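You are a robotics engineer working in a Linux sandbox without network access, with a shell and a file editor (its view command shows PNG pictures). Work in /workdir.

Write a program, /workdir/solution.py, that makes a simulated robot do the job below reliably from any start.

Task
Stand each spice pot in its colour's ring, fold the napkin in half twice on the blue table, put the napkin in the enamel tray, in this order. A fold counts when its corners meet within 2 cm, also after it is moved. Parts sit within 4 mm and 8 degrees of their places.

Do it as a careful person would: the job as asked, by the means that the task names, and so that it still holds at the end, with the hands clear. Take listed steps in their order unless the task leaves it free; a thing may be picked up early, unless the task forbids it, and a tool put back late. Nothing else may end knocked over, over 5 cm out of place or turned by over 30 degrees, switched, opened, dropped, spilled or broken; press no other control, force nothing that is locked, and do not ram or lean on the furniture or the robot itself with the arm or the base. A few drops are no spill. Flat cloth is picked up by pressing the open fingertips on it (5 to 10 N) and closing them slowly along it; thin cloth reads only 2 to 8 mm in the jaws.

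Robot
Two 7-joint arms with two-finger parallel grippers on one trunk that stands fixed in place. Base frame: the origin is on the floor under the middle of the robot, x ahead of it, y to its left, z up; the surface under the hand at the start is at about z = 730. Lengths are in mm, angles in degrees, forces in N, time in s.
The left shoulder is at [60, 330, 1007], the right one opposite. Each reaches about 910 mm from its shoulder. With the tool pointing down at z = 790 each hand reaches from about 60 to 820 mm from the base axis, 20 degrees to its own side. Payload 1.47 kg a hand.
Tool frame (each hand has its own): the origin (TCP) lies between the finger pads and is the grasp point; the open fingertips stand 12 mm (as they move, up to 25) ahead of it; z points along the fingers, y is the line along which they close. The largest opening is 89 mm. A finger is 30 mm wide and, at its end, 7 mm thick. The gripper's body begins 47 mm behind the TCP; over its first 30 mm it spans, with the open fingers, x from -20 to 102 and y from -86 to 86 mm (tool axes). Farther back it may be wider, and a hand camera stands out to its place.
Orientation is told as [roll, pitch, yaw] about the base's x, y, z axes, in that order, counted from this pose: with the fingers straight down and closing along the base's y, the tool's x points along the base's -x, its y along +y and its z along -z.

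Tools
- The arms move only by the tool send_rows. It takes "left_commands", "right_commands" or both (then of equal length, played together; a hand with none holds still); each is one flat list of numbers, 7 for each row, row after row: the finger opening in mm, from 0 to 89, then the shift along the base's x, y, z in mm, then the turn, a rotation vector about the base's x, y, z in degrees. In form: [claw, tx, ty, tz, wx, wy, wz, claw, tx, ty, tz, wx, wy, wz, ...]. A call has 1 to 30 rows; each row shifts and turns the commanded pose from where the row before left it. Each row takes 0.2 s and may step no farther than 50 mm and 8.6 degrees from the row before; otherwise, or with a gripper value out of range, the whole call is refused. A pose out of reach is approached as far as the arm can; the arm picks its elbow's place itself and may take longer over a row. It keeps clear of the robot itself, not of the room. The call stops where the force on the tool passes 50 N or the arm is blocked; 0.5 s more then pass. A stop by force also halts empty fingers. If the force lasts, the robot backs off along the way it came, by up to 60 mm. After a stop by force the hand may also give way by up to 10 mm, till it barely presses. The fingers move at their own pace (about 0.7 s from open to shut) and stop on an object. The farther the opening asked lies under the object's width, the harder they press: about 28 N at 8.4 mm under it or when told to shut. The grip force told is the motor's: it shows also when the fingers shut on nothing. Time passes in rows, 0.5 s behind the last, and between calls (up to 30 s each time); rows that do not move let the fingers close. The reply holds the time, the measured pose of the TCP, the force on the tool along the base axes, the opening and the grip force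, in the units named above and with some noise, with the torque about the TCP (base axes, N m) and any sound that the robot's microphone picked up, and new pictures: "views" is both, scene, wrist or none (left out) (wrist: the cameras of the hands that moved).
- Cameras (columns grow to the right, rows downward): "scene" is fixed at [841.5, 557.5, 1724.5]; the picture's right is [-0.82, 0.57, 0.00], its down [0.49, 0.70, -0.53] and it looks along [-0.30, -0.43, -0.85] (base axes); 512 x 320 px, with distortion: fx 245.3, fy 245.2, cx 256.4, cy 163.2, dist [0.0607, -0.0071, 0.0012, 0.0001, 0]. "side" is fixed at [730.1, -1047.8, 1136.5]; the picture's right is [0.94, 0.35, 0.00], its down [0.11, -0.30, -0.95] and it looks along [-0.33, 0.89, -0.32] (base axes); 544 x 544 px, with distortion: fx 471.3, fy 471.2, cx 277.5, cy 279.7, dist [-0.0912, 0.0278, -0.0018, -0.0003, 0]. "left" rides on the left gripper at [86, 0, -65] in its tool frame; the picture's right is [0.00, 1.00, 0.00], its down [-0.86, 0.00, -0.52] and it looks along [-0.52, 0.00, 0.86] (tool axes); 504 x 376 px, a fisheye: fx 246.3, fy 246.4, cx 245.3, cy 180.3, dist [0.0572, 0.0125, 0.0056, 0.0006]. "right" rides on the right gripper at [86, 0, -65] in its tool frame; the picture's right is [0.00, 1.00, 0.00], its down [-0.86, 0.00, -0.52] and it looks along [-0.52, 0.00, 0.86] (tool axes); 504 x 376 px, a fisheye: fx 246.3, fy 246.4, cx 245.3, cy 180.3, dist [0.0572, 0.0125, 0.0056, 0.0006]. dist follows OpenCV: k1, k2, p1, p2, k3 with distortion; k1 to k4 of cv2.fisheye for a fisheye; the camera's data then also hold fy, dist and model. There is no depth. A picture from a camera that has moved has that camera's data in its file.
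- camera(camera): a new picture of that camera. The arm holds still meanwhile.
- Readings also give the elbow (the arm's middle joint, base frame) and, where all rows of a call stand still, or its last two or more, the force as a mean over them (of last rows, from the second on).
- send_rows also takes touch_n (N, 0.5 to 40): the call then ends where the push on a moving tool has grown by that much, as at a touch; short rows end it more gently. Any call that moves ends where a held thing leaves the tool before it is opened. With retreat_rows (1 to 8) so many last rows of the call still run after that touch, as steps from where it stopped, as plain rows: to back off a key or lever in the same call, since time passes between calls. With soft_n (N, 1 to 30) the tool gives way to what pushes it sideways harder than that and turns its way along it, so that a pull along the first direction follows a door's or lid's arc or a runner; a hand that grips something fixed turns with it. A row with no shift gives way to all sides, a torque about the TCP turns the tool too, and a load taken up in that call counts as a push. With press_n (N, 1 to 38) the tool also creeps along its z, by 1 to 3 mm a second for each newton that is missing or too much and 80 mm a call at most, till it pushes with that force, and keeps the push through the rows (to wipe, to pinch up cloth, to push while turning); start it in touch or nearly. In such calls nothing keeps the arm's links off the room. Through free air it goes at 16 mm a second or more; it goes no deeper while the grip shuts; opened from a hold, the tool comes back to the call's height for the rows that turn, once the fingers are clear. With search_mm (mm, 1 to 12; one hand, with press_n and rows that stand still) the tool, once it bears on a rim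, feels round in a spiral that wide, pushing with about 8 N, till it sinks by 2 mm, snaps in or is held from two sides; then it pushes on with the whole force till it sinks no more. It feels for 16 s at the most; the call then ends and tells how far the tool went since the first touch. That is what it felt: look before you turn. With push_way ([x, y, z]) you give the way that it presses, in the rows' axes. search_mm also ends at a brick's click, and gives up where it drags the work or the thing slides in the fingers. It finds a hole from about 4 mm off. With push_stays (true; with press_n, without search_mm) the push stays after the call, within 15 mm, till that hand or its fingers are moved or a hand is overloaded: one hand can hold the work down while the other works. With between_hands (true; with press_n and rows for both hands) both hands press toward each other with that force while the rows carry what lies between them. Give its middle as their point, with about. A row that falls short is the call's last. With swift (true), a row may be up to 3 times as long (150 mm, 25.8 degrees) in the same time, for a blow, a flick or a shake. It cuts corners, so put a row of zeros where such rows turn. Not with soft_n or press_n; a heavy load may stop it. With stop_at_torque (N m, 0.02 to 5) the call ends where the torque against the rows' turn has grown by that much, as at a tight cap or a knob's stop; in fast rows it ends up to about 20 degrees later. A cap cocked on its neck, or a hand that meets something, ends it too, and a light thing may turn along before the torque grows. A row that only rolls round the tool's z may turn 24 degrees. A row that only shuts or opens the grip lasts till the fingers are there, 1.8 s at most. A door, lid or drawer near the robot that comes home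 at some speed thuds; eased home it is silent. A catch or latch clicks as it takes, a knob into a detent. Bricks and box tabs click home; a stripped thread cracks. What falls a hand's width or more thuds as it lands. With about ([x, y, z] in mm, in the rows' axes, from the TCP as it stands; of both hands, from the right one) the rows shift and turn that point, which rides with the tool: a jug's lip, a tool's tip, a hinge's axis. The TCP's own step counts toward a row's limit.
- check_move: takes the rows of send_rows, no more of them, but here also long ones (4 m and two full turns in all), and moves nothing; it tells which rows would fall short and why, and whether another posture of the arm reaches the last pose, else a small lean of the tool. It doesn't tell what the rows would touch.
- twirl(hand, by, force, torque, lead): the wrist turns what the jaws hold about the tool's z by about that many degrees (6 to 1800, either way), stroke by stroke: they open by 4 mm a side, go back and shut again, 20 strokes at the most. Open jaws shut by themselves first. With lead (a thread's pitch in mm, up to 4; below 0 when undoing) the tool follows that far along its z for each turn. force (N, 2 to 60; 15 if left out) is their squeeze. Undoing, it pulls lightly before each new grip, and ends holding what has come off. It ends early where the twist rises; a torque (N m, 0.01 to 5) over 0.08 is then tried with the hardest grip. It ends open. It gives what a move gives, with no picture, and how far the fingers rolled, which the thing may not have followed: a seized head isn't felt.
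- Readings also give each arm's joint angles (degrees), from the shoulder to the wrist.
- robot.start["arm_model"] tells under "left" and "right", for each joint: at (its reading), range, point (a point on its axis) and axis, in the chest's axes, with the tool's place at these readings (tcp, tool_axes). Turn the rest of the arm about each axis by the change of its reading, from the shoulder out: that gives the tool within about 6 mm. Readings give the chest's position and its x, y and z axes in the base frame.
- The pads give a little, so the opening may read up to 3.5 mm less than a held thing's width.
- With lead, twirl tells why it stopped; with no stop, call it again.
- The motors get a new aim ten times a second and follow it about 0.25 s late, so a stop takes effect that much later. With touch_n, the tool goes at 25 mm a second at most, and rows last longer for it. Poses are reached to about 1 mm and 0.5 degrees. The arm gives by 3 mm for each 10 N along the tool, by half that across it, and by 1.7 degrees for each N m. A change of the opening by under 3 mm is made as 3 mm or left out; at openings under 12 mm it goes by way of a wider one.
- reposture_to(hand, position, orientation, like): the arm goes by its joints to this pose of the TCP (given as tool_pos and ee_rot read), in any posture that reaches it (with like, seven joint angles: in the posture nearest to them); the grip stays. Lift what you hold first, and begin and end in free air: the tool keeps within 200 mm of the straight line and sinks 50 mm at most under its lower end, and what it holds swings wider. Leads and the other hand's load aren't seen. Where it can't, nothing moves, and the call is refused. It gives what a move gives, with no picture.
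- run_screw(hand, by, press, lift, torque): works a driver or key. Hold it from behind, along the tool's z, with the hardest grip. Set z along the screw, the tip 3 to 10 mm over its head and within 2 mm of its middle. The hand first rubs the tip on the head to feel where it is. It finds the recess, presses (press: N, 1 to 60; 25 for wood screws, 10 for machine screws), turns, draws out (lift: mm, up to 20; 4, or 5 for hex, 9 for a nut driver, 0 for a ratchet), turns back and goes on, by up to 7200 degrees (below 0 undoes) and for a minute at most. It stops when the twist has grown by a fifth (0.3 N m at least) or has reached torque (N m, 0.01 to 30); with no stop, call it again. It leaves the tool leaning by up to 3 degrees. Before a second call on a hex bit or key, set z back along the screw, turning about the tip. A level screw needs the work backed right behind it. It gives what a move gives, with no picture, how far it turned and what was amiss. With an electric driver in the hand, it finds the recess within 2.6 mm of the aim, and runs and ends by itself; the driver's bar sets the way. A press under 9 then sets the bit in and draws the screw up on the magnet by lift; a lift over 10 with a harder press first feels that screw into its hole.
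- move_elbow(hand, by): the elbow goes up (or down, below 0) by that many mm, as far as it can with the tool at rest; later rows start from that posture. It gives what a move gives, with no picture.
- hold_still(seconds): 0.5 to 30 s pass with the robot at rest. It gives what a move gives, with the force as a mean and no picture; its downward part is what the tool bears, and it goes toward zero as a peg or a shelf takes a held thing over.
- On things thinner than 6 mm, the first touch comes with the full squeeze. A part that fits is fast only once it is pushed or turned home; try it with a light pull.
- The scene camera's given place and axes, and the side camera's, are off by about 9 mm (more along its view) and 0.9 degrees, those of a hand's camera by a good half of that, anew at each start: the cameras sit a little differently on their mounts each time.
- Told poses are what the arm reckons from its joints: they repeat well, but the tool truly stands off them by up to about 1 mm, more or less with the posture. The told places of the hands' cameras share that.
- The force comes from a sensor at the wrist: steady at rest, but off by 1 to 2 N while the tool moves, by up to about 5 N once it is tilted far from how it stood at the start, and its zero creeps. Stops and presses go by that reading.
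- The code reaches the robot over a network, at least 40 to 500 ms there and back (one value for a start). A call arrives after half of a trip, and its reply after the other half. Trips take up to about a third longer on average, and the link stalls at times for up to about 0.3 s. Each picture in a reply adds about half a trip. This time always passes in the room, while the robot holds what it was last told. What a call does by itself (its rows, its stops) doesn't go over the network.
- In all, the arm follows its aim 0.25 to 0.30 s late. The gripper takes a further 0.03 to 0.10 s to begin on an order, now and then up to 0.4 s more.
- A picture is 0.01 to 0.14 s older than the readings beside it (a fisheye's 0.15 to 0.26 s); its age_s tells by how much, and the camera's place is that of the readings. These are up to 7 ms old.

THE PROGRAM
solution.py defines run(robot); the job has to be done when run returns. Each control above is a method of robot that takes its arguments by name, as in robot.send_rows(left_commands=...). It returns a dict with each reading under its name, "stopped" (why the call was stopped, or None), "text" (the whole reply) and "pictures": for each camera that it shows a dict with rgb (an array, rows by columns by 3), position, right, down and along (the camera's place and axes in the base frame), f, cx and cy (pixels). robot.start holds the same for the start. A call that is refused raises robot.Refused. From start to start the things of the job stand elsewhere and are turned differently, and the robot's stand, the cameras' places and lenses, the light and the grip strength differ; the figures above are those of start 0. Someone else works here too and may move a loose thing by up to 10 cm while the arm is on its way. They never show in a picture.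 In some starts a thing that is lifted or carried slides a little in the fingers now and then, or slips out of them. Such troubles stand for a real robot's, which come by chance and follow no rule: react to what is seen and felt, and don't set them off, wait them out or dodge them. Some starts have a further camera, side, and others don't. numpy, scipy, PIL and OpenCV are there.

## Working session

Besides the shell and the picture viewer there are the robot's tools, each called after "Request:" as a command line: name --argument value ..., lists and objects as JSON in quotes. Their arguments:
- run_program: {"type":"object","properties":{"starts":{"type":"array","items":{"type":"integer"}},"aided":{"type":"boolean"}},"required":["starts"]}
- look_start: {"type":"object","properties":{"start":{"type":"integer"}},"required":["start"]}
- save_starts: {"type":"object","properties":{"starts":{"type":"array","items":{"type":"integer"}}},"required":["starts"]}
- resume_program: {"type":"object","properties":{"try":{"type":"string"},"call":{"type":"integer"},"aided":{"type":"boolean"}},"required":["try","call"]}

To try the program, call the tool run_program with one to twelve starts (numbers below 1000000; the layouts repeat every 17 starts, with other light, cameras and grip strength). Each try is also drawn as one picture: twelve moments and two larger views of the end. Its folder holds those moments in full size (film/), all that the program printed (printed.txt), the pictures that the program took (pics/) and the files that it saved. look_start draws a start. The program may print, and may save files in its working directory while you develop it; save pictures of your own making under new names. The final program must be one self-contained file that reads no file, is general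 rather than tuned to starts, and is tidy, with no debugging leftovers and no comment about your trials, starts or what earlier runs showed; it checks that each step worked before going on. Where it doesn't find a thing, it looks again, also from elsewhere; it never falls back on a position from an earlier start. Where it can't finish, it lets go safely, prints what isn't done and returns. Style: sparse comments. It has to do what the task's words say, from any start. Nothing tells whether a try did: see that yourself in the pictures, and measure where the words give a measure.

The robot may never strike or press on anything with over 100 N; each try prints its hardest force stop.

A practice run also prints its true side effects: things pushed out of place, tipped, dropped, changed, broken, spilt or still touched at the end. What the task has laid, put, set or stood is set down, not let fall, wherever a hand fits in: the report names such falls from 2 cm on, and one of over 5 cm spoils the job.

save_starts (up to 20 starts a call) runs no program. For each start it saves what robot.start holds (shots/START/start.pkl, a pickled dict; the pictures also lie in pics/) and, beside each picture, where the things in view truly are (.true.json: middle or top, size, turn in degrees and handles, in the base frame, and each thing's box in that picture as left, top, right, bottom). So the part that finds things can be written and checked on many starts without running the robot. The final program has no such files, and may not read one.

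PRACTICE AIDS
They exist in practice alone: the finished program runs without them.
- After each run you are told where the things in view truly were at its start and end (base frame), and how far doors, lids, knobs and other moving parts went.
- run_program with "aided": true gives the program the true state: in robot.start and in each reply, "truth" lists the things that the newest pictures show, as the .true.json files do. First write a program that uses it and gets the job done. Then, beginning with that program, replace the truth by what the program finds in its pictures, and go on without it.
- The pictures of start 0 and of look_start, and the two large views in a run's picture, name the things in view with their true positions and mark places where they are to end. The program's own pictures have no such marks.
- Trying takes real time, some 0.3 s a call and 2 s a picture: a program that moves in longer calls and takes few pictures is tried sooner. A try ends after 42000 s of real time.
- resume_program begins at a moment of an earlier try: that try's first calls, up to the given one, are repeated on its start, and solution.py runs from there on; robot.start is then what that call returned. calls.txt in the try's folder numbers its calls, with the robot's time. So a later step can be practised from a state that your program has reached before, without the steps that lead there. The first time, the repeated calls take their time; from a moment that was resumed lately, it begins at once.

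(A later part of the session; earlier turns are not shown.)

```bash
cd /workdir && cat m3_pots.py m4_spices.py
```

```text
POT_RADIUS, POT_HEIGHT, CAP = 15, 56, 21.5
STAND, RING, RING_TOP, SEAT = 77, 18.5, TABLE + 26, TABLE + 11


def pot_outline(view, centre, axis, length=POT_HEIGHT):
    """Points on a pot's outline in the picture, and their outward normals."""
    first = unit(np.cross(axis, [1, 2, 3]))
    rim = centre + POT_RADIUS * circle(36) @ [first, np.cross(axis, first)]
    ends = view.pixels(np.vstack([rim + axis * length / 2, rim - axis * length / 2]))
    hull = cv2.convexHull(np.float32(ends))[:, 0]
    hull = np.vstack([hull, hull[:1]])
    run = np.r_[0, np.cumsum(np.linalg.norm(np.diff(hull, axis=0), axis=1))]
    points = np.stack([np.interp(np.linspace(0, run[-1], 48, endpoint=False), run, hull[:, k]) for k in (0, 1)], 1)
    normals = (np.roll(points, -1, 0) - np.roll(points, 1, 0))[:, ::-1] * [1, -1]
    return points, normals / np.linalg.norm(normals, axis=1, keepdims=True)


def outline_fit(view, colour, centres, axis, length=POT_HEIGHT):
    """How well a pot of this colour and axis fits at each of these middles."""
    middle = centres.mean(0)
    points, normals = pot_outline(view, middle, axis, length)
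    points = points + (view.pixels(centres) - view.pixels(middle))[:, None]
    margin = max(2.2, 2.5 * view.focal[0] / norm(middle - view.place))
    inner, outer, own = points - margin * normals, points + margin * normals, view.paint(colour)
    contrast = np.minimum(np.linalg.norm(sample(view.tint, inner) - sample(view.tint, outer), axis=-1) / 0.2, 1)
    return (contrast * (0.25 + 0.75 * sample(own, inner)) * (1 - sample(own, outer)) * sample(view.clear, inner)).mean(1)


def match_pot(view, colour, centre, axis, reach, length=POT_HEIGHT):
    """The best fit within `reach` of `centre`, at its height, and where that is."""
    centres = centre + np.insert(grid(reach, reach / 10).reshape(-1, 2), 2, 0, 1)
    scores = outline_fit(view, colour, centres, axis, length)
    return scores.max(), np.average(centres, 0, np.exp(100 * (scores - scores.max())))


def match_cap(view, colour, spot, floor, reach):
    """How well the cap of a pot that stands on `floor` fits near `spot`, and how far off it is."""
    score, centre = match_pot(view, colour, at(spot, floor + POT_HEIGHT - CAP / 2), UP, reach, CAP)
    return score, norm(centre[:2] - spot)


def settle_pot(view, centre, axis):
    for _ in range(2):
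        centre = at(view.ground(view.pixels(centre) + view.snap(*pot_outline(view, centre, axis)), centre[2]), centre[2])
    return centre


def pot_spots(view, colour, z):
    """Middles of the pot-sized patches of this colour."""
    places = view.place[:2] + grid(1.3 * (view.place[2] - z), 2)
    patch = view.read(view.paint(colour), places, z)
    depth = 2 * ndi.distance_transform_edt(cv2.GaussianBlur(patch, (0, 0), 1) > 0.5)
    labels, count = ndi.label(depth > 4)
    peaks = ndi.maximum_position(depth, labels, range(1, count + 1))
    return [places[p] for p in sorted(peaks, key=lambda p: -depth[p]) if 6 < depth[p] < 22][:8]


def rings_at(pose):
    """The rings' middles for the stand's x, y and turn."""
    return pose[:2] + np.vstack([[0, 0], 54 * way(pose[2] + np.arange(7) * 360 / 7).T])


def best_pose(maps, places, turns):
    """The stand's pose at which the rings' maps sum highest, and their mean there."""
    best, step, size = (-1, None), places[1, 0, 0] - places[0, 0, 0], len(places)
    maps = [np.pad(m, 40) for m in maps]
    for angle in turns:
        starts = 40 + np.int32(np.round(rings_at(np.array([0, 0, angle])) / step))
        total = sum(m[i:i + size, j:j + size] for m, (i, j) in zip(maps, starts)) / len(maps)
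        if total.max() > best[0]:
            best = total.max(), np.r_[places.reshape(-1, 2)[total.argmax()], angle]
    return best


def ring_points(view, middles):
    """Points on the crests of the rings near these middles, and how clear each is."""
    spokes, steps = circle(32), np.arange(-3.5, 3.6, 0.25)
    lines = middles[:, None, None] + spokes[:, None] * (RING + steps[:, None])
    light = view.read(cv2.GaussianBlur(view.image.max(-1), (0, 0), 0.6), lines, RING_TOP)
    height = light.max(-1) - np.maximum(light[..., 0], light[..., -1])
    crest = np.maximum(light - (light.max(-1) - 0.5 * height - 1e-3)[..., None], 0)
    points = middles[:, None] + spokes * (RING + crest @ steps / crest.sum(-1))[..., None]
    return points, np.minimum(height / 25, 1) * view.sees(points, RING_TOP)


def settle_stand(view, pose, weights=np.ones(8)):
    for _ in range(3):
        points, clear = ring_points(view, rings_at(pose))
        misses = lambda p: np.r_[((np.linalg.norm(points - rings_at(p)[:, None], axis=-1) - RING) * clear * weights[:, None]).ravel(),
                                 0.1 * (p - pose)]
        pose = least_squares(misses, pose, loss="cauchy", f_scale=0.4).x
    return pose


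def empty_stand(view):
    """The empty stand's pose, its white ring the first of the outer ones, and its rings' colours; or None."""
    places = view.place[:2] + grid(1.7 * (view.place[2] - RING_TOP), 2)
    light = view.read(np.log(view.image.max(-1) + 8), places, RING_TOP)
    crest = spot_filter(RING, 2, 2)
    ridge = cv2.filter2D(light, -1, crest) - np.maximum(*[cv2.filter2D(light, -1, spot_filter(r, 2, 2)) for r in (12, 24.5)])
    score, pose = best_pose([np.clip(ridge, 0, 0.15) * view.sees(places, RING_TOP)] * 8, places, np.arange(0, 51, 3))
    if score < 0.06 or not view.sees(pose[:2] + 76 * circle(12), RING_TOP).all():
        return None
    pose = settle_stand(view, pose)
    tints = np.median(view.read(view.tint, rings_at(pose)[:, None] + RING * circle(24), RING_TOP), 1)
    _, order = linear_sum_assignment(((tints[:, None] - list(COLOURS.values())) ** 2).sum(-1))
    colours = [NAMES[k] for k in order]
    first = max(colours.index("white"), 1)
    return pose + [0, 0, (first - 1) * 360 / 7], colours[:1] + colours[first:] + colours[1:first]


def calibrate(views, poses, fixed=None):
    """A camera's mount, the stand's pose and the worst view's misfit, from views of the empty stand."""
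    values = np.r_[np.zeros(6), poses[0] if fixed is None else fixed]
    for _ in range(2):
        crests = [ring_points(view, rings_at(pose)) for view, pose in zip(views, poses)]
        pixels = [v.pixels(np.insert(points, 2, RING_TOP, -1)) for v, (points, _) in zip(views, crests)]

        def misses(values):
            middles, out = rings_at(values[6:] if fixed is None else fixed)[:, None], []
            for view, pixel, (_, clear) in zip(views, pixels, crests):
                view.aim(values[:6])
                out.append((np.linalg.norm(view.ground(pixel, RING_TOP) - middles, axis=-1) - RING) * clear)
            return np.r_[np.arcsinh(np.ravel(out)), values[:3] * 0.5, values[3:6] * 6]

        values = least_squares(misses, values).x
        poses = [values[6:]] * len(views)
        errors = misses(values)[:-6].reshape(len(views), -1)
    return values[:6], values[6:], np.sqrt((errors ** 2).mean(1)).max()


def find_stand(view, colours, filled):
    """The stand's pose by the colours of its rings and of the pots in them, or None."""
    places = view.place[:2] + grid(1.5 * (view.place[2] - RING_TOP), 2)
    maps = [cv2.filter2D(view.read(view.paint(c), places, z), -1, spot_filter(*shape, 2)) for c in colours
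            for z, shape in [(SEAT + POT_HEIGHT, (0, 12)) if c in filled else (RING_TOP, (RING, 2))]]
    score, pose = best_pose(maps, places, range(0, 360, 3))
    return pose if score > 0.45 else None


def find_pot(view, colour, allowed, lying=False):
    """The best fit of an upright or lying pot of this colour at an allowed place: its score and middle."""
    best, z = (0, None), TABLE + (POT_RADIUS if lying else POT_HEIGHT / 2)
    for spot in filter(allowed, pot_spots(view, colour, 2 * z - TABLE)):
        for axis in np.insert(circle(24)[:12], 2, 0, 1) if lying else [UP]:
            _, centre = match_pot(view, colour, at(spot, z), axis, 25 if lying else 20)
            best = max(best, match_pot(view, colour, centre, axis, 5), key=lambda fit: fit[0])
    return best


def fit_pot(views, colour, spot):
    """Score, middle and axis of a pot near `spot`: flat or upright on the table, or else anyhow on something."""
    def fit(spot, reach, step, lean, angle, floors):
        axis = -facing(angle, lean)[:, 2]
        rise = POT_HEIGHT / 2 * axis[2] + POT_RADIUS * norm(axis[:2])
        centres = np.vstack([np.insert(spot[:2] + grid(reach, step).reshape(-1, 2), 2, floor + rise, 1) for floor in floors])
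        scores = np.mean([outline_fit(view, colour, centres, axis) for view in views], 0)
        centre = np.average(centres, 0, np.exp(100 * (scores - scores.max())))
        return scores.max() - 0.12 * (floors[0] > TABLE), centre, axis, lean, angle, floors

    raised = range(SEAT, TABLE + 47, 5)
    poses = [(0, 0, [TABLE]), (0, 0, raised)] + [(90, a, floors) for a in range(0, 180, 15) for floors in ([TABLE], raised)]
    poses += [(lean, angle, raised) for lean in (35, 65) for angle in range(0, 360, 24)]
    _, centre, _, lean, angle, floors = max((fit(spot, 30, 4, *pose) for pose in poses), key=lambda f: f[0])
    fits = [fit(centre, 5, 1, lean, angle + twist, floors) for twist in range(-15, 16, 3)]
    weights = np.exp([50 * f[0] for f in fits])
    return max(f[0] for f in fits), *(np.average([f[k] for f in fits], 0, weights) for k in (1, 2))


def holes(view, centre, axis):
    """How clearly the end that `axis` points to shows the cap's six holes."""
    first = unit(np.cross(axis, [1, 2, 3]))
    rings = grid(3, 0.5).reshape(-1, 1, 2) + 8.5 * circle(36)
    tints = sample(view.tint, view.pixels(centre + axis * POT_HEIGHT / 2 + rings @ [first, np.cross(axis, first)]))
    waves = np.linalg.norm(np.fft.rfft(tints, axis=1), axis=-1)
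    return (waves[:, 6] - waves[:, [4, 5, 7, 8]].max(1)).max()
GRIP = POT_HEIGHT - 10
SURVEY = [(430, -250), (700, -250), (700, -580), (400, -580), (430, 50), (700, 50)]


class Spices:
    """The right hand stands the pots in their rings."""

    def __init__(self, rig, eyes):
        self.rig, self.eyes = rig, eyes
        self.stand, self.colours, self.filled, self.spots = None, None, set(), {}

    def sight_stand(self):
        for spot in SURVEY:
            view = self.eyes.look("right", at(spot, TABLE), 360)
            found = view and empty_stand(view)
            if found:
                self.stand, self.colours = found
                return
        raise Trouble("the spice stand was not found")

    def views_of_stand(self, hand, looks):
        views = filter(None, (self.eyes.look(hand, at(self.stand, RING_TOP), *look) for look in looks))
        return [(view, found[0]) for view in views if (found := empty_stand(view))]

    def calibrate(self):
        """Finds the stand, and from several views of it how the cameras truly sit on the hands."""
        rig, eyes = self.rig, self.eyes
        for _ in range(3):
            rig.rest("left")
            self.sight_stand()
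            seen = self.views_of_stand("right", [(300, -50, 28), (190, -125, 17), (190, -35, 17), (190, 55, 17),
                                                 (210, 135, 17), (300, 40, 5)])
            if len(seen) < 3:
                continue
            eyes.mount["right"], self.stand, misfit = calibrate(*zip(*seen))
            print("   ## cal", len(seen), eyes.mount["right"], self.stand, misfit)
            rig.rest("right")
            seen = self.views_of_stand("left", [(330, 0, 5), (260, 0, 25), (330, -70, 19), (330, 70, 19)])
            if misfit < 0.8 and seen:
                eyes.mount["left"], _, misfit = calibrate(*zip(*seen), fixed=self.stand)
                print("   ## cal", len(seen), eyes.mount["left"], misfit)
                if misfit < 1.5:
                    return rig.rest("left")
        raise Trouble("the cameras could not be checked against the spice stand")

    def track_stand(self, view, colour=None):
        """Notes the stand's pose; tells whether the view shows it."""
        pose = view and find_stand(view, self.colours, self.filled)
        if pose is not None:
            weights = [(c not in self.filled) * (1 + (c == colour)) for c in self.colours]
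            self.stand = settle_stand(view, pose, np.array(weights))
        print("   ## stand", self.stand, pose)
        return pose is not None

    def seek_stand(self):
        need(any(self.track_stand(self.eyes.look("right", at(spot, TABLE), 330)) for spot in [self.stand, *SURVEY]),
             "the spice stand was not found again")

    def ring(self, colour):
        return rings_at(self.stand)[self.colours.index(colour)]

    def loose(self, spot):
        return norm(spot - self.stand[:2]) > STAND + 8 and self.eyes.room(spot, small=90) > 0

    def survey(self):
        """Views of the whole of the right hand's part of the table."""
        views = list(filter(None, (self.eyes.look("right", at(spot, TABLE), 360) for spot in SURVEY)))
        for view in views:
            self.eyes.chart(view)
        return views

    def approach(self, colour):
        """The heading and lean of the hand that leave its fingers most room round this pot."""
        spot, out = self.spots[colour], self.rig.bearing("right", self.spots[colour])
        choices = []
        for twist in range(-90, 91, 15):
            fingers = spot + np.array([[x, y] for x in (-15, 0, 15) for y in (-36, -25, 25, 36)]) @ [way(out + twist), way(out + twist + 90)]
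            room = min(self.room(fingers, colour), 18)
            choices += [(abs(twist) / 30 + abs(lean) / 3 - room, out + twist, lean) for lean in (0, 10, 20, 30, 40)]
        for _, angle, lean in sorted(choices):
            if self.rig.flies("right", at(spot, TABLE + GRIP), facing(angle, lean)):
                return angle, lean
        raise Trouble(f"the {colour} pot is out of reach")

    def room(self, places, colour):
        """How far these places are from the other pots and from all large things."""
        others = [np.linalg.norm(places - spot, axis=-1).min() - POT_RADIUS for c, spot in self.spots.items() if c != colour]
        return min([self.eyes.room(places, small=70).min(), *others])

    def holds(self):
        return 25 < self.rig.gap("right") < 33

    def let_go(self, opening=40):
        self.rig.grip(["right"], opening)
        self.rig.rise(["right"], HIGH)
        self.rig.grip(["right"], OPEN)

    def lift(self, colour):
        self.rig.grip(["right"], 20)
        need(self.holds() and self.rig.rise(["right"], HIGH) and self.holds(), f"the {colour} pot is not in the fingers")

    def take(self, colour):
        """Picks the upright pot up; gives the hand's lean."""
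        rig = self.rig
        for _ in range(4):
            angle, lean = self.approach(colour)
            guess, axes = self.spots[colour], facing(angle, lean)
            need(rig.fly("right", at(guess - 30 * way(angle), TABLE + 130), axes), f"the hand could not get over the {colour} pot")
            view = self.eyes.view("right")
            score, centre = find_pot(view, colour, self.loose)
            print("   ## pot", colour, round(score, 2), centre, round(find_pot(view, colour, self.loose, lying=True)[0], 2), angle, lean)
            need(score > max(0.45, find_pot(view, colour, self.loose, lying=True)[0]), f"the {colour} pot does not stand there")
            self.spots[colour] = spot = settle_pot(view, centre, UP)[:2]
            if norm(spot - guess) > 12:
                continue
            rig.move({"right": [(at(spot, TABLE + z), axes, 48) for z in (115, 90)]})
            if rig.go("right", at(spot, TABLE + GRIP), touch_n=4):
                score, centre = match_pot(self.eyes.view("right"), colour, at(spot, TABLE + POT_HEIGHT / 2), UP, 10)
                print("   ## between", round(score, 2), round(norm(centre[:2] - spot), 1))
                if score > 0.12 and norm(centre[:2] - spot) < 5.5:
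                    self.lift(colour)
                    return lean
            self.let_go(48)
        raise Trouble(f"the {colour} pot could not be picked up")

    def carry(self, place, angle, lean):
        """Takes the held pot over `place`, the wrist turning through its middle."""
        rig, here = self.rig, self.rig.place("right")
        middle = (here[:2] + place[:2]) / 2
        twists = [wrap(a - rig.bearing("right", p)) for a, p in ((heading(rig.axes("right")[:, 0]), here), (angle, place))]
        moved = rig.move({"right": [(at(middle, HIGH), facing(rig.bearing("right", middle) + np.mean(twists), lean)),
                                    (at(place, HIGH), facing(angle, lean))]}, step=30)
        need(moved and self.holds(), "a pot was lost on its way")

    def lower(self, place):
        """Lowers the held pot till it bears; tells how far above `place` the hand then is."""
        rig = self.rig
        rig.go("right", place + 80 * UP, step=25)
        rig.go("right", place - 7 * UP, touch_n=3)
        need(self.holds(), "a pot slipped from the fingers")
        return rig.place("right")[2] - place[2]

    def seated(self, colour, view):
        score, off = match_cap(view, colour, self.ring(colour), SEAT, 12)
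        print("   ## seated", round(score, 2), round(off, 1))
        return score > 0.5 and off < 5.5

    def put(self, colour, lean):
        rig = self.rig
        for _ in range(4):
            ring, out = self.ring(colour), rig.bearing("right", self.stand)
            angle = out + wrap(heading(ring - self.stand[:2]) + 90 - out, 180) * (colour != self.colours[0])
            self.carry(ring - (55 - lean) * way(angle), angle, lean)
            if not self.track_stand(self.eyes.view("right"), colour):
                self.seek_stand()
            elif norm(self.ring(colour) - ring) < 10:
                early = self.lower(at(self.ring(colour), SEAT + GRIP))
                print("   ## depth", early)
                if early > 4:
                    self.wiggle()
                    print("   ## wiggled", rig.place("right")[2] - SEAT - GRIP)
                if early > -5:
                    self.let_go()
                    need(self.seated(colour, self.eyes.view("right")), f"the {colour} pot does not stand in its ring")
                    return
                rig.rise(["right"], HIGH)
        raise Trouble(f"the {colour} pot did not go into its ring")

    def wiggle(self):
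        """The pot bears early: on the rim, or on the floor because it has slid in the fingers. This seats it either way."""
        loop = np.vstack([[0, 0], 1.8 * circle(8), [1.8, 0], [0, 0]])
        rows = [[20, *step, 0, 0, 0, 0] for step in np.diff(loop, axis=0)]
        self.rig.rows({"right": rows + [[20, *STILL]] * 8}, press_n=6, push_way=[0, 0, -1])

    def hints(self, colour):
        """Places where a strayed pot may be, the likeliest first."""
        if colour in self.spots:
            yield self.spots.pop(colour)
        fits = [find_pot(view, colour, self.loose, lying) for view in self.survey() for lying in (False, True)]
        score, centre = max(fits, key=lambda fit: fit[0])
        print("   ## hint", round(score, 2), centre)
        if score > 0.3:
            yield centre[:2]
        self.seek_stand()
        yield self.stand[:2]

    def locate(self, colour):
        """The middle and axis of a pot that may lie anyhow."""
        for hint in self.hints(colour):
            views = list(filter(None, (self.eyes.look("right", at(hint, TABLE + 20), 220, twist, 26) for twist in (-70, 70))))
            spots = [s for view in views[:1] for s in pot_spots(view, colour, TABLE + 35) if norm(s - hint) < 110]
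            fits = [fit_pot(views, colour, spot) for spot in spots[:4]]
            score, centre, axis = max(fits, key=lambda fit: fit[0], default=(0, None, None))
            print("   ## located", colour, round(score, 2), centre, np.round(axis, 2).tolist() if spots else None, len(views))
            if score > 0.5:
                return centre, axis
        raise Trouble(f"the {colour} pot was not found")

    def elbow_room(self, spot, angle, colour):
        """The room for standing up a pot that lies here along `angle`; none where the wrist could not do it."""
        out = spot - self.rig.arm["right"].shoulder[:2]
        if not 340 < norm(out) < 580 or abs(wrap(angle - heading(out) - 90, 180)) > 22:
            return 0
        return min(self.room(spot + np.arange(-100, 101, 25)[:, None] * way(angle), colour), 100)

    def bench(self, colour):
        """A free place and heading for a pot to lie."""
        shoulder = self.rig.arm["right"].shoulder[:2]
        choices = [(shoulder + radius * way(out), out + 90 + twist) for radius in (470, 420, 520, 380, 550)
                   for out in range(-40, 76, 5) for twist in (0, -12, 12)]
        return max(choices, key=lambda choice: self.elbow_room(*choice, colour))

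    def shift(self, colour, centre, axis):
        """Takes a pot as it lies and sets it down at a free place: upright if it nearly is, else flat."""
        rig, rise = self.rig, np.degrees(np.arcsin(axis[2]))
        hold = centre + axis * 18 * axis[2]
        choices = sorted((abs(roll) + lean, sign, lean, roll) for sign in (1, -1) for lean in (0, 10, 20, 30, 40)
                         for roll in (0, 10, -10, 20, -20))
        for _, sign, lean, roll in choices:
            axes, last = turn(roll * axis) @ facing(heading(sign * axis), lean), lean + sign * (90 * (rise > 50) - rise)
            place = hold - axes[:, 2] * (13 + abs(roll) / 3 + lean / 6) * norm(axis[:2])
            if -12 < last < 55 and rig.flies("right", place, axes):
                break
        else:
            raise Trouble(f"the {colour} pot lies out of reach")
        need(rig.fly("right", place + 85 * UP, axes), f"the hand could not get over the {colour} pot")
        rig.go("right", place + 60 * UP, opening=44)
        if not rig.go("right", place, touch_n=4):
            need(rig.place("right")[2] < place[2] + 7, f"the fingers did not get round the {colour} pot")
            rig.go("right", rig.place("right") + 2 * UP)
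        offset = (centre - rig.place("right")) @ axes
        self.lift(colour)
        spot, angle = self.bench(colour)
        twist = wrap(heading(sign * axis) - rig.bearing("right", centre))
        angle = rig.bearing("right", spot) if rise > 50 else angle - 180 * (twist < 0)
        place = at(spot, TABLE + (POT_HEIGHT / 2 if rise > 50 else POT_RADIUS)) - facing(angle, last) @ offset
        self.carry(place, angle, last)
        self.lower(place)
        self.let_go()
        self.spots[colour] = spot

    def stand_up(self, colour, centre, axis):
        """Takes a lying pot by its cap end and rolls it upright."""
        rig, ends = self.rig, []
        for end in (at(unit(axis[:2]), 0), -at(unit(axis[:2]), 0)):
            need(rig.fly("right", at(centre + 45 * end, TABLE + 85), facing(heading(end))), f"the hand could not get over the {colour} pot")
            view = self.eyes.view("right")
            score, seen = match_pot(view, colour, at(centre, TABLE + POT_RADIUS), end, 10)
            need(score > 0.3, f"the {colour} pot has rolled away")
            seen = settle_pot(view, seen, end)
            ends.append((holes(view, seen, end), heading(end), seen))
        print("   ## ends", ends)
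        _, angle, _ = max(ends)
        hold = (ends[0][2] + ends[1][2])[:2] / 2 + 16 * way(angle)

        def pose(z, lean, opening=None):
            return at(hold, TABLE + z) - 17.5 * facing(angle, lean)[:, 2], facing(angle, lean), opening

        need(rig.fly("right", *pose(75, -20)[:2]) and rig.move({"right": [pose(55, -20, 46)]}), f"the hand could not get over the {colour} pot")
        rig.move({"right": [pose(POT_RADIUS, -20)]}, touch_n=4)
        rig.grip(["right"], 20)
        rolled = self.holds() and rig.move({"right": [pose(40, -20), pose(58, 10), pose(60, 40), pose(58, 70)]}, step=12)
        rig.move({"right": [(rig.place("right") - (21 if rolled else 3) * UP,)]}, touch_n=3)
        rig.grip(["right"], 50)
        rig.move({"right": [(rig.place("right") + 50 * UP,), (at(hold, HIGH), facing(angle, 30)), (at(hold, HIGH), facing(angle), OPEN)]}, step=25)
        self.spots[colour] = hold

    def recover(self, colour):
        """Finds a strayed pot and leaves it upright on the table; tells whether it stands in its ring after all."""
        for _ in range(6):
            centre, axis = self.locate(colour)
            height = centre[2] - TABLE
            if axis[2] > 0.93 and norm(centre[:2] - self.ring(colour)) < 6 and height < 47:
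                return True
            if axis[2] > 0.93 and self.loose(centre[:2]) and height < 35:
                self.spots[colour] = centre[:2]
                return False
            if axis[2] < 0.25 and height < 22 and self.elbow_room(centre[:2], heading(axis), colour) > 55:
                self.stand_up(colour, centre, axis)
            else:
                self.shift(colour, centre, axis)
        raise Trouble(f"the {colour} pot could not be stood up")

    def unload(self, colour):
        """Leaves the hand empty and high."""
        if self.holds():
            self.rig.rise(["right"], HIGH)
            self.rig.go("right", at(self.bench(colour)[0], HIGH), step=30)
            self.rig.go("right", at(self.rig.place("right"), TABLE + 20), touch_n=3)
        self.let_go(max(self.rig.claw["right"], 40))

    def stand_pots(self):
        self.calibrate()
        views = self.survey()
        for colour in COLOURS:
            score, centre = max((find_pot(view, colour, self.loose) for view in views), key=lambda fit: fit[0])
            if score > 0.3:
                self.spots[colour] = centre[:2]
        todo, tries = sorted(COLOURS, key=lambda c: c != self.colours[0]), dict.fromkeys(COLOURS, 0)
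        while todo:
            colour = todo.pop(0)
            print("   ## ---", colour)
            tries[colour] += 1
            try:
                if not ((tries[colour] > 1 or colour not in self.spots) and self.recover(colour)):
                    lean = self.take(colour)
                    del self.spots[colour]
                    self.put(colour, lean)
                self.filled.add(colour)
            except Trouble as trouble:
                print("   ## TROUBLE", trouble)
                self.unload(colour)
                if tries[colour] < 6:
                    todo.insert(0 if tries[colour] < 3 else len(todo), colour)
        need(len(self.filled) == len(COLOURS), "not in their rings: " + ", ".join(c for c in COLOURS if c not in self.filled))
```

```bash
cd /workdir && cat m5_cloth.py full_aided.py spy.py solution.py lat.py ds.py
```

```text
NAPKIN = 340
TRAY = 118
RIM = TABLE + 24
ELBOW = 140
ASTRAY = "a hand could not get over the napkin"


class Cloth:
    """Two-handed work on the napkin. Pairs of points list the left hand's first."""

    def __init__(self, rig):
        self.rig = rig

    def holds(self):
        return all(0.8 < self.rig.gap(h) < 16 for h in HANDS)

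    def span(self):
        return norm(self.fingertips("left") - self.fingertips("right"))

    def middle(self):
        return (self.fingertips("left") + self.fingertips("right")) / 2

    def fingertips(self, hand):
        return (self.rig.place(hand) + self.rig.axes(hand)[:, 2] * reach_of_tips(0))[:2]

    def hover(self, spots, angles, opening):
        """Both hands come to stand over their spots."""
        rig, z = self.rig, TABLE + 110
        rig.rise(HANDS)
        if any(norm(self.fingertips(h) - s) > 90 or abs(wrap(heading(rig.axes(h)[:, 0]) - a)) > 45
               for h, s, a in zip(HANDS, spots, angles)):
            if abs(wrap(angles[0])) < 45:
                self.line_up(spots, angles, z + 30)
            else:
                if norm(rig.place("right")[:2] - spots[0]) < 260:
                    rig.rest("right")
                for hand, spot, angle in zip(HANDS, spots, angles):
                    need(rig.swing(hand, *rig.reaching(hand, spot + [0, 30 * SIDE[hand]], z + 30, angle)[:2]), ASTRAY)
        need(rig.move({h: [rig.reaching(h, s, z, a, opening)] for h, s, a in zip(HANDS, spots, angles)}), ASTRAY)

    def line_up(self, spots, angles, z):
        """One hand behind the other: the left elbow must stand outward to pass over the right wrist."""
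        rig = self.rig
        rig.rest("right")
        need(rig.swing("left", *tips(spots[0], z, angles[0])[:2], elbow=ELBOW), ASTRAY)
        need(rig.swing("right", *tips([spots[1][0], min(spots[1][1] - 200, -100)], z, angles[1])[:2], wrist=-100), ASTRAY)

    def close(self, pose, opening, floor, force):
        """Presses the open fingertips down and shuts them slowly; pose(k, width) is hand k's pose."""
        rig = self.rig
        above = {h: [(pose(k, opening)[0] + UP * (floor + d), pose(k, opening)[1], opening) for d in (40, 3)]
                 for k, h in enumerate(HANDS)}
        need(rig.move(above), "the fingers could not be set on the napkin")
        rig.rows({h: [[opening, *STILL]] * 4 for h in HANDS}, press_n=force)
        widths = np.linspace(opening, 16, int(round((opening - 16) / 6)) + 1)
        rows = {h: [] for h in HANDS}
        for k, hand in enumerate(HANDS):
            for wide, narrow in zip(widths, widths[1:]):
                (p, R, _), (q, Q, _) = pose(k, wide), pose(k, narrow)
                rows[hand].append([narrow, *(q - p), *Rotation.from_matrix(Q @ R.T).as_rotvec(degrees=True)])
            drift = (pose(k, 10)[0] - pose(k, 16)[0]) * [1, 1, 0]
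            rows[hand] += [[0, *drift, 0, 0, 0]] * 2 + [[0, *STILL]] * 6
        rig.rows(rows, press_n=force)
        need(self.holds(), "a pinch caught no cloth")

    def pinch(self, spots, inward, opening=46, floor=TABLE + 1, lean=0, force=8):
        """Both fingers of each hand stand on the cloth and close along `inward`."""
        angles = [heading(across(n) * np.sign(across(n) @ (s - np.mean(spots, 0)))) for s, n in zip(spots, inward)]
        self.hover(spots, angles, opening)
        self.close(lambda k, width: tips(spots[k], width / 2 * np.sin(np.radians(lean)), angles[k], width,
                                         lean, heading(inward[k])), opening, floor, force)

    def scoop(self, ends, inward, layers, deep, side=12):
        """One finger pins the cloth `deep` inside its edge, the other brings the edge in from outside."""
        along = unit(ends[0] - ends[1])
        pins = [end - SIDE[h] * side * along + deep * inward for h, end in zip(HANDS, ends)]
        angles, opening, step = [heading(along), heading(-along)], deep + 11, 0.45 + 0.6 * layers

        def pose(k, width):
            lean = np.degrees(np.arcsin(step / (max(width, 16) + 7)))
            return tips(pins[k] - inward * width / 2, step / 2, angles[k], width, lean, heading(inward))

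        self.hover([p - inward * opening / 2 for p in pins], angles, opening)
        self.close(pose, opening, TABLE + 1, 9)

    def abreast(self, hand, span, middle, z, angle, opening=0):
        """A hand's pose, `angle` being the heading from the right hand to the left."""
        return self.rig.reaching(hand, middle + SIDE[hand] * span / 2 * way(angle), z, angle + 90 - 90 * SIDE[hand], opening)

    def travel(self, path, span, step):
        return self.rig.move({h: [self.abreast(h, span, *stop) for stop in path] for h in HANDS}, step=step)

    def carry(self, path, span, step=25):
        moved = self.travel(path, span, step)
        need(self.holds(), "the napkin slipped from the fingers")
        need(moved, "the hands were stopped while carrying the napkin")

    def tauten(self):
        apart = at(unit(self.fingertips("left") - self.fingertips("right")), 0) * 3
        count = int(np.clip((NAPKIN - self.span()) / 6, 1, 30))
        self.rig.rows({h: [[0, *(SIDE[h] * apart), 0, 0, 0]] * count for h in HANDS}, touch_n=2)
        need(self.holds(), "the napkin slipped from the fingers")
        return self.span() - 3

    def lay(self, end, forward, length):
        """Hangs the held edge out taut and draws the cloth down along x, until the hands are low over `end`."""
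        start, ahead = end - [forward * (length + 15), 0], np.array([forward, 0.0])
        self.carry([(start - 20 * ahead, TABLE + length + 26, 90)], self.span(), step=45)
        span = self.tauten()
        stops = [(-25, length + 4), (30, length - 24), (length - 25, 40), (length + 22, 30)]
        self.carry([(start + s * ahead, TABLE + z, 90) for s, z in stops], span, step=35)
        return span

    def drop_edge(self, end, forward, span):
        """Lets go of an edge that was laid down turned over."""
        rig = self.rig
        self.carry([(end + [15 * forward, 0], TABLE + 12, 90)], span)
        rig.grip(HANDS, 50)
        rig.move({h: [(rig.place(h) + [20 * forward, 0, 60],)] for h in HANDS})

    def smooth_edge(self, end, forward, span):
        """Lets go of an edge by undoing its pinches on the table."""
        rig = self.rig
        self.carry([(end, TABLE + 2, 90)], span, step=10)
        rig.rows({h: [[0, *STILL]] * 3 for h in HANDS}, press_n=8)
        widths = [0, *range(12, 43, 6)]
        rig.rows({h: [[b, forward * (b - a) / 2, SIDE[h] * (b - a) / 6, reach_of_tips(b) - reach_of_tips(a), 0, 0, 0]
                      for a, b in zip(widths, widths[1:])] + [[widths[-1], *STILL]] for h in HANDS}, press_n=8)
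        rig.rows({h: [[widths[-1], 0, 0, dz, 0, 0, 0] for dz in (10, 30, 30)] for h in HANDS})

    def iron(self, ends, inward, shifts, seconds):
        """Presses the ends of an edge flat and draws them along the table by `shifts`."""
        rig, along = self.rig, unit(ends[0] - ends[1])
        spots = [end - SIDE[h] * 14 * along + 21 * inward for h, end in zip(HANDS, ends)]
        angles = [heading(along), heading(-along)]
        self.hover(spots, angles, 24)
        need(rig.move({h: [tips(s, TABLE + z, a, 24) for z in (40, 6)] for h, s, a in zip(HANDS, spots, angles)}), ASTRAY)
        rig.rows({h: [[24, *STILL]] * 5 for h in HANDS}, press_n=12)
        rig.rows({h: [[24, *(shift / 6), 0, 0, 0, 0]] * 6 + [[24, *STILL]] * int(5 * seconds)
                  for h, shift in zip(HANDS, shifts)}, press_n=12)
        rig.rows({h: [[24, 0, 0, dz, 0, 0, 0] for dz in (10, 40, 40)] for h in HANDS})

    def fold(self, ends, goal, layers, deep=44, side=12):
        """Turns the edge between `ends` over, to lie between the points of `goal`."""
        start, finish = np.mean(ends, 0), np.mean(goal, 0)
        held, along = unit(ends[0] - ends[1]), unit(goal[0] - goal[1])
        self.scoop(ends, across(held) * np.sign(across(held) @ (finish - start)), layers, deep, side)
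        ahead, radius, span = unit(finish - start), norm(finish - start) / 2 - deep, self.span()
        first, last = heading(held), heading(held) + wrap(heading(along) - heading(held))
        arc = [((start + finish) / 2 + ahead * radius * s, TABLE + 1 + radius * z, first + (last - first) * (s + 1) / 2)
               for s, z in ((-0.95, 0.16), (-0.75, 0.43), (-0.3, 0.72), (0.25, 0.72), (0.65, 0.45))]
        self.carry(arc[:2], span)
        if layers == 1:
            span = self.tauten()
        ahead = across(along) * np.sign(across(along) @ ahead)
        landing = finish if layers == 1 else goal[1] + along * (side + span / 2)
        landing, low = landing - ahead * (deep - 14), TABLE + 3 + 3 * layers
        down = [(landing - ahead * s, low + z, last) for s, z in ((22, 24), (4, 10), (0, 0))]
        self.carry(arc[2:] + down[:1], span)
        self.carry(down[1:], span, step=12)
        self.stroke_out(landing, ahead, span, last, low)

    def stroke_out(self, landing, ahead, span, angle, low, back=34, wide=78, force=8):
        """Lets go of a turned edge; one finger then pins the cloth while the other strokes the edge out."""
        rig = self.rig
        self.travel([(landing + ahead * width / 2, low, angle, width) for width in (12, 24)], span, 12)
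        self.travel([(landing + ahead * s, low + z, angle, 24) for s, z in ((12, 36), (-back, 36), (-back, 0))], span, 20)
        rig.rows({h: [[24, *STILL]] * 4 for h in HANDS}, press_n=force)
        widths = np.arange(24, wide + 1, 6)
        rig.rows({h: [[b, *(ahead * (b - a) / 2), reach_of_tips(b) - reach_of_tips(a), 0, 0, 0]
                      for a, b in zip(widths, widths[1:])] + [[wide, *STILL]] * 10 for h in HANDS}, press_n=force)
        rig.rows({h: [[wide, 0, 0, dz, 0, 0, 0] for dz in (10, 30, 40)] for h in HANDS})

    def drag_in(self, ends, inward, tray, deep=40):
        """Takes the folded napkin by its last crease and draws it over the rim, its corners trailing."""
        rig = self.rig
        self.scoop(ends, inward, 3.5, deep, side=14)
        start, span, ahead, first = self.middle(), self.span(), tray.toward(-inward), heading(ends[0] - ends[1])
        last = first + wrap(heading(ahead) - heading(-inward))
        self.carry([(start - inward * 10, TABLE + 15, first), (start - inward * 45, RIM + 18, first)]
                   + [(tray.centre + ahead * s, RIM + z, last) for s, z in ((-60, 18), (0, 11), (40, -4), (58, -12))],
                   span, step=12)
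        rig.rows({h: [[width, *(ahead * 5), 0, 0, 0, 0] for width in (10, 20, 30)] + [[30, 0, 0, 25, 0, 0, 0]] * 3
                  for h in HANDS})

    def press(self, hand, spot, angle, floor, seconds):
        rig = self.rig
        rig.rise([hand])
        need(rig.swing(hand, *tips(spot, TABLE + 110, angle)[:2]), "a hand could not get over the napkin")
        rig.move({hand: [tips(spot, floor + z, angle, 24) for z in (40, 6)]}, step=25)
        rig.rows({hand: [[24, *STILL]] * int(5 * seconds)}, press_n=18)
        rig.go(hand, rig.place(hand) + 80 * UP, step=25)


class Tray:
    """Its middle, and the heading from the wall that the left hand takes toward that middle."""

    def __init__(self, centre, angle):
        self.centre, self.angle = np.asarray(centre, float), angle

    def toward(self, direction):
        return way(heading(direction) - wrap(heading(direction) - self.angle, 90))

    def handle(self, z, opening=None):
        return at(self.centre - (TRAY - 1.5) * way(self.angle), z), facing(self.angle + 90), opening


def slide(rig, tray, path):
    """The left hand takes the tray by a wall and slides it through the poses of `path`."""
    z = RIM + 14
    rig.rise(["left"])
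    need(rig.swing("left", *tray.handle(z + 110)[:2]), "the hand could not get over the tray")
    need(rig.move({"left": [tray.handle(z + 32, 24)]}) and rig.move({"left": [tray.handle(z)]}, touch_n=6),
         "the fingers did not get round the tray's wall")
    rig.grip(["left"], 0)
    moved = 1.5 < rig.gap("left") < 9 and rig.move({"left": [p.handle(z + 0.5) for p in path]}, step=20)
    rig.grip(["left"], 24)
    rig.rise(["left"])
    need(moved, "the tray did not follow the hand")
import sys; sys.path.insert(0,'/workdir')
from spy import *
def run(robot):
    S=Spy(robot); g=Rig(S); cl=Cloth(g); t=S.T['blue table']['top']; xn,cy=t[0]-430,t[1]; sy=S.T['spice stand']['centre'][1]
    near=max(250,xn+25); home=ttray(S); pick=Tray([xn+140,min(385,cy+515)],-180)
    yc=max(sy+77+45+170,min(35,cy+155)); print('   ## plan',xn,cy,near,yc,pick.centre)
    def see(tag,c): shot(g,c); return S.nap(tag)[:,:2]
    see('home',home.centre)
    mid=Tray([max((home.centre[0]+pick.centre[0])/2,xn+180),min((home.centre[1]+pick.centre[1])/2,cy+470)],(home.angle-180)/2-10)
    slide(g,home,[mid,pick]); C=see('pick',pick.centre); T=ttray(S); c=T.centre; u=way(T.angle); v=across(u)
    cl.pinch([c+77*u+max((C[1]-c)@v+14,-92)*v,c+77*u+min((C[2]-c)@v-14,92)*v],[-u,-u],42,735,lean=3,force=9)
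    m=cl.middle(); w=cl.span(); y1=min(yc,c[1]-118-175); y1=max(y1,sy+77+200)
    cl.carry([(m,815,90)],w,45); cl.carry([(m+[20,-40],980,90),(m+[30,-140],1060,90)],w+50,45)
    end=np.array([near+315,y1]); w=cl.lay(end,1,300); cl.drop_edge(end,1,w); C=see('cycle1',[near+170,yc])
    if c[1]<yc+170+118+30:
        park=Tray([c[0],yc+170+118+35],-180); slide(g,T,[park]); C=see('parked',[near+170,yc]); T=ttray(S)
    for k,(i,j) in enumerate([(0,3),(1,2),(0,3)]):
        a,b=(2*i-j)%4,(2*j-i)%4; n=across(unit(C[i]-C[j])); n=n*np.sign(n@(C[a]-C[i])); inn=[unit(unit(C[a]-C[i])+n),unit(unit(C[b]-C[j])+n)]
        sp=[p+across(m)*np.sign(across(m)@(q-p))*10+m*31 for p,q,m in((C[i],C[j],inn[0]),(C[j],C[i],inn[1]))]
        cl.pinch(sp,inn); d=-1 if n[0]>0 else 1; phi=heading(sp[0]-sp[1]); m=cl.middle(); w=cl.span()-10
        end=np.array([near+(53 if d<0 else 300),yc]); cl.carry([(m,780,phi),((m+end-[d*309,0])/2,930,(phi+90)/2)],w,45)
        w=cl.lay(end,d,294); cl.smooth_edge(end,d,w); C=see(f'cycle{k+2}',[near+170,yc])
        if S.T['napkin']['lies_open']>=.96 and min(norm(C[q]-C[q-1]) for q in range(4))>315: break
    e=unit(C[0]-C[3]); S.watch=True; cl.iron([C[1],C[2]],across(e),[e*((C[0]-C[1])@e+2),e*((C[3]-C[2])@e-2)],2); C=S.nap('ironed')[:,:2]
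    cl.fold([C[1],C[2]],[C[0],C[3]],1); S.watch=False; C=see('fold1',[near+85,yc]); S.offs([(1,0),(2,3)],'fold1')
    e=across(unit(C[3]-C[0])); a=(C[0]+C[1])/2; S.watch=True; cl.iron([a+e*166,a],-across(e),[e*0,e*0],2); C=S.nap('ironed')[:,:2]
    e=across(unit(C[3]-C[0])); a=(C[0]+C[1])/2; a[1]=min(C[0,1],C[1,1])+3; b=(C[2]+C[3])/2-[0,5]
    cl.fold([a+e*166,a],[b+e*166,b],2); S.watch=False; M=(a+b)/2; C=see('fold2',M+[85,-85]); P=[(0,3),(1,3),(2,3)]; S.offs(P,'fold2')
    n=-across(e); dock=Tray(M+e*85-n*(118+28),heading(e)-180); slide(g,T,[dock]); C=see('docked',M+[85,30]); S.offs(P,'docked'); T=ttray(S)
    S.watch=True; cl.drag_in([M+e*168,M],n,T); S.watch=False; C=see('in',T.centre); S.offs(P,'in')
    cl.press('left',C.mean(0)+e*10-n*20,heading(e),736,5); C=see('pressed',T.centre); S.offs(P,'pressed')
    slide(g,ttray(S),[mid,home]); C=see('home',home.centre); S.offs(P,'home')
import sys,time,glob,json,numpy as np
src=''.join(open(f).read()+'\n\n' for f in sorted(glob.glob('/workdir/m[0-9]_*.py')))
exec(compile(src,'lib','exec'))
np.set_printoptions(precision=1,suppress=True,linewidth=200)
class Spy:
    def __init__(s,robot,path='log.txt'):
        s.r=robot; s.start=robot.start; s.Refused=robot.Refused; s.T={}; s.take(robot.start); sys.stdout=open(path,'w',buffering=1); s.n=0; s.t0=time.time(); s.k=0; s.watch=False; s.joints=False
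    def take(s,r):
        for t in r.get('truth',[]): s.T[t['name']]=t
    def __getattr__(s,name):
        f=getattr(s.r,name)
        def call(**kw):
            t=time.time(); s.n+=1
            if s.watch and name=='send_rows': kw['views']='scene'
            try: r=f(**kw)
            except s.Refused as e: print(s.n,name,'REFUSED',str(e)[:200]); raise
            s.take(r)
            if r.get('pictures') and s.T and kw.get('views')!='scene':
                s.k+=1; import pickle; pickle.dump({'pics':r['pictures'],'truth':dict(s.T),'n':s.n},open(f'shot{s.k:03d}.pkl','wb'))
            if 'left_tool_pos' in r:
                hs=[h for h in('left','right') if h+'_commands' in kw or kw.get('hand')==h]
                o=' '.join(f'{k}={v}' for k,v in kw.items() if k in('press_n','touch_n','search_mm'))
                print(s.n,name[:4],o,f"{time.time()-t:.0f}s t{r['t']:.0f}",(r['stopped'] or '')[:60],*[f"|{h[0]} {np.round(r[h+'_tool_pos']).astype(int)} y{r[h+'_ee_rot'][2]:.0f} F{np.round(r[h+'_contact_force']).astype(int)} gap{r[h+'_finger_gap']} g{r[h+'_gripper_force']:.0f}"+(f" q{np.round(r[h+'_joint angles']).astype(int)} e{r[h+'_elbow'][1]:.0f}" if name!='send_rows' or s.joints else '') for h in hs])
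                for l in r['text'].split('\n'):
                    if not l.startswith(('stopped in','t:','left_','right_','chest','left joints','right joints')): print('     >',l[:200])
                if s.watch and name=='send_rows': print('      W',np.array(s.T['napkin']['own_corners']).astype(int).tolist())
            else: print(s.n,name,kw)
            return r
        return call
    def nap(s,tag=''):
        t=s.T['napkin']; C=np.array(t['own_corners']); D=np.linalg.norm(C[:,None]-C,axis=2)
        print('   NAP',tag,f'#{s.n}',C.astype(int).tolist(),t['lies_open'],t['top_z'],'d',[int(D[a,b]) for a,b in((0,1),(1,2),(2,3),(3,0),(0,2),(1,3))]); return C
    def offs(s,pairs,tag=''):
        C=np.array(s.T['napkin']['own_corners']); print('   ## offs',tag,f'#{s.n}',[(C[a]-C[b]).round().astype(int).tolist() for a,b in pairs],'max',round(np.linalg.norm(C[:,None]-C,axis=2).max()))
def variant(vs):
    k=int(open('/workdir/q.txt').read()); open('/workdir/q.txt','w').write(str(k+1)); v=vs[k%len(vs)]; print('   ## variant',v); return v
def shot(g,c,z=1060):
    g.rest('right'); g.rise(['left']); g.grip(['left'],88); a=0 if c[0]<480 else 130
    if not g.swing('left',at(np.array(c)+way(a)*150,z),facing(a)): print('   ## look failed')
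    return g.robot.camera(camera='left')['pictures']['left']
def ttray(S):
    t=S.T['linen tray']; return Tray(t['top'][:2],t['yaw']-360*(t['yaw']>90))
import sys,os; sys.path.insert(0,'/workdir')
from spy import *
def run(robot):
    S=Spy(robot); g=Rig(S); e=Eyes(g); sp=Spices(g,e); n=int(os.getcwd().split('start')[-1])
    if n>=300:
        rng=np.random.default_rng(n); drop=set(rng.choice(list(COLOURS),2,replace=False)); lower=sp.lower; put=sp.put
        def bad(colour,lean):
            if colour in drop:
                drop.discard(colour); p=sp.stand[:2]+rng.uniform(-60,60,2); sp.carry(p,g.bearing('right',p),lean); g.grip(['right'],50); print('   ## DROP'); raise Trouble('dropped')
            put(colour,lean)
        sp.put=bad
    rows=g.rows
    def lim(*a,**k):
        assert S.n<520,'too long'
        return rows(*a,**k)
    g.rows=lim
    sp.stand_pots()
    e.look('right',at(sp.stand,TABLE),260,0,8)
import numpy as np, cv2
from scipy import ndimage as ndi
from cam import *
def top_view(pic,x0,x1,y0,y1,z=731,res=1.0):
    X,Y=np.meshgrid(np.arange(x0,x1,res),np.arange(y0,y1,res),indexing='ij')
    uv=project(pic,np.stack([X,Y,np.full_like(X,z)],-1)).astype(np.float32)
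    return cv2.remap(pic['rgb'].astype(np.float32),uv[...,0],uv[...,1],cv2.INTER_CUBIC).clip(0,255)
def cloth_mask(im):
    L=np.log(cv2.GaussianBlur(im,(0,0),1.0)+6)
    rb=L[...,0]-L[...,2]; rg=L[...,0]-L[...,1]; gb=L[...,1]-L[...,2]
    red=(rg>0.4)&(gb<0.25)
    red=ndi.binary_opening(red,iterations=2)
    near=cv2.dilate(red.astype(np.uint8),cv2.getStructuringElement(cv2.MORPH_ELLIPSE,(33,33)))>0
    m=near&(rb>-0.08)&(im.sum(-1)>150)&(gb<0.25)
    m=ndi.binary_fill_holes(ndi.binary_opening(m,iterations=1))
    lab,n=ndi.label(m); k=1+np.argmax(ndi.sum(red,lab,range(1,n+1)))
    return lab==k,rg
def cells(mask,rg):
    w=mask.astype(np.float32); loc=cv2.GaussianBlur(rg*w,(0,0),12)/(cv2.GaussianBlur(w,(0,0),12)+1e-6)
    c=ndi.binary_opening(mask&(rg>0.85*loc),iterations=2)
    lab,n=ndi.label(c); out=[]
    for k,s in enumerate(ndi.find_objects(lab)):
        P=np.argwhere(lab[s]==k+1)+[s[0].start,s[1].start]
        if not 350<len(P)<1500: continue
        (cx,cy),(a,b),ang=cv2.minAreaRect(P.astype(np.float32))
        if min(a,b)<13 or max(a,b)>46: continue
        out.append((*P.mean(0),np.radians(ang),len(P)/((a+1)*(b+1)),len(P)))
    return np.array(out)
def lattice(C,pitch=40):
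    P=C[:,:2]; best={}; used=set()
    for s in np.argsort(-C[:,3]):
        if s in used: continue
        u=pitch*np.array([np.cos(C[s,2]),np.sin(C[s,2])]); G={(0,0):s}; B={(0,0):np.array([u,[-u[1],u[0]]])}; todo=[(0,0)]
        while todo:
            ij=todo.pop(0)
            for ax,sg in((0,1),(0,-1),(1,1),(1,-1)):
                nb=(ij[0]+sg*(ax==0),ij[1]+sg*(ax==1))
                if nb in G: continue
                d=np.linalg.norm(P-(P[G[ij]]+sg*B[ij][ax]),axis=1); k=int(d.argmin())
                if d[k]>11 or k in G.values(): continue
                G[nb]=k; b=B[ij].copy(); v=sg*(P[k]-P[G[ij]])+b[ax]; b[ax]=pitch*v/np.linalg.norm(v); B[nb]=b; todo.append(nb)
        used|=set(G.values())
        if len(G)>len(best): best=G
    return {ij:P[k] for ij,k in best.items()}
from spy import *
import pickle
from mont import mont
def shots(pat='runs/076*'):
    for r in sorted(glob.glob(pat)):
        out=[]
        for f in sorted(glob.glob(r+'/shot*.pkl')):
            d=pickle.load(open(f,'rb'))
            for h,p in d['pics'].items():
                if h in HANDS: out.append((h,p,d['truth']))
        yield r.split('/')[-1],out
POTN=['salt','pepper','chilli','turmeric','coriander','cumin','ginger','cloves']
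import re
def mounts(name):
    L=[np.array(m.split(),float) for m in re.findall(r'## cal \d+ \[([^\]]*)\]',open(f'runs/{name}/log.txt').read())]
    return {'right':L[-2],'left':L[-1]}
def pshots(pat):
    for r in sorted(glob.glob(pat)):
        name=r.split('/')[-1]; M=mounts(name); log=open(r+'/log.txt').read().split('\n'); gaps={}; tcp={}; cur={'left':88.,'right':88.}; P={}
        for l in log:
            m=re.match(r'(\d+) ',l)
            if not m: continue
            for h,p,gp in re.findall(r'\|([lr]) \[([^\]]*)\].*?gap([\d.]+)',l): h={'l':'left','r':'right'}[h]; cur[h]=float(gp); P[h]=np.array(p.split(),float)
            gaps[int(m[1])]=dict(cur); tcp[int(m[1])]=dict(P)
        for f in sorted(glob.glob(r+'/shot*.pkl')):
            d=pickle.load(open(f,'rb'))
            for h,p in d['pics'].items():
                if h in HANDS: yield name,d['n'],h,(lambda p=p,h=h,n=d['n'],M=M,gaps=gaps:View(p,M[h],gaps[n][h])),gaps[d['n']][h],tcp[d['n']].get(h),d['truth']
CN=dict(zip(POTN,['white','black','red','yellow','green','blue','orange','purple']))
```

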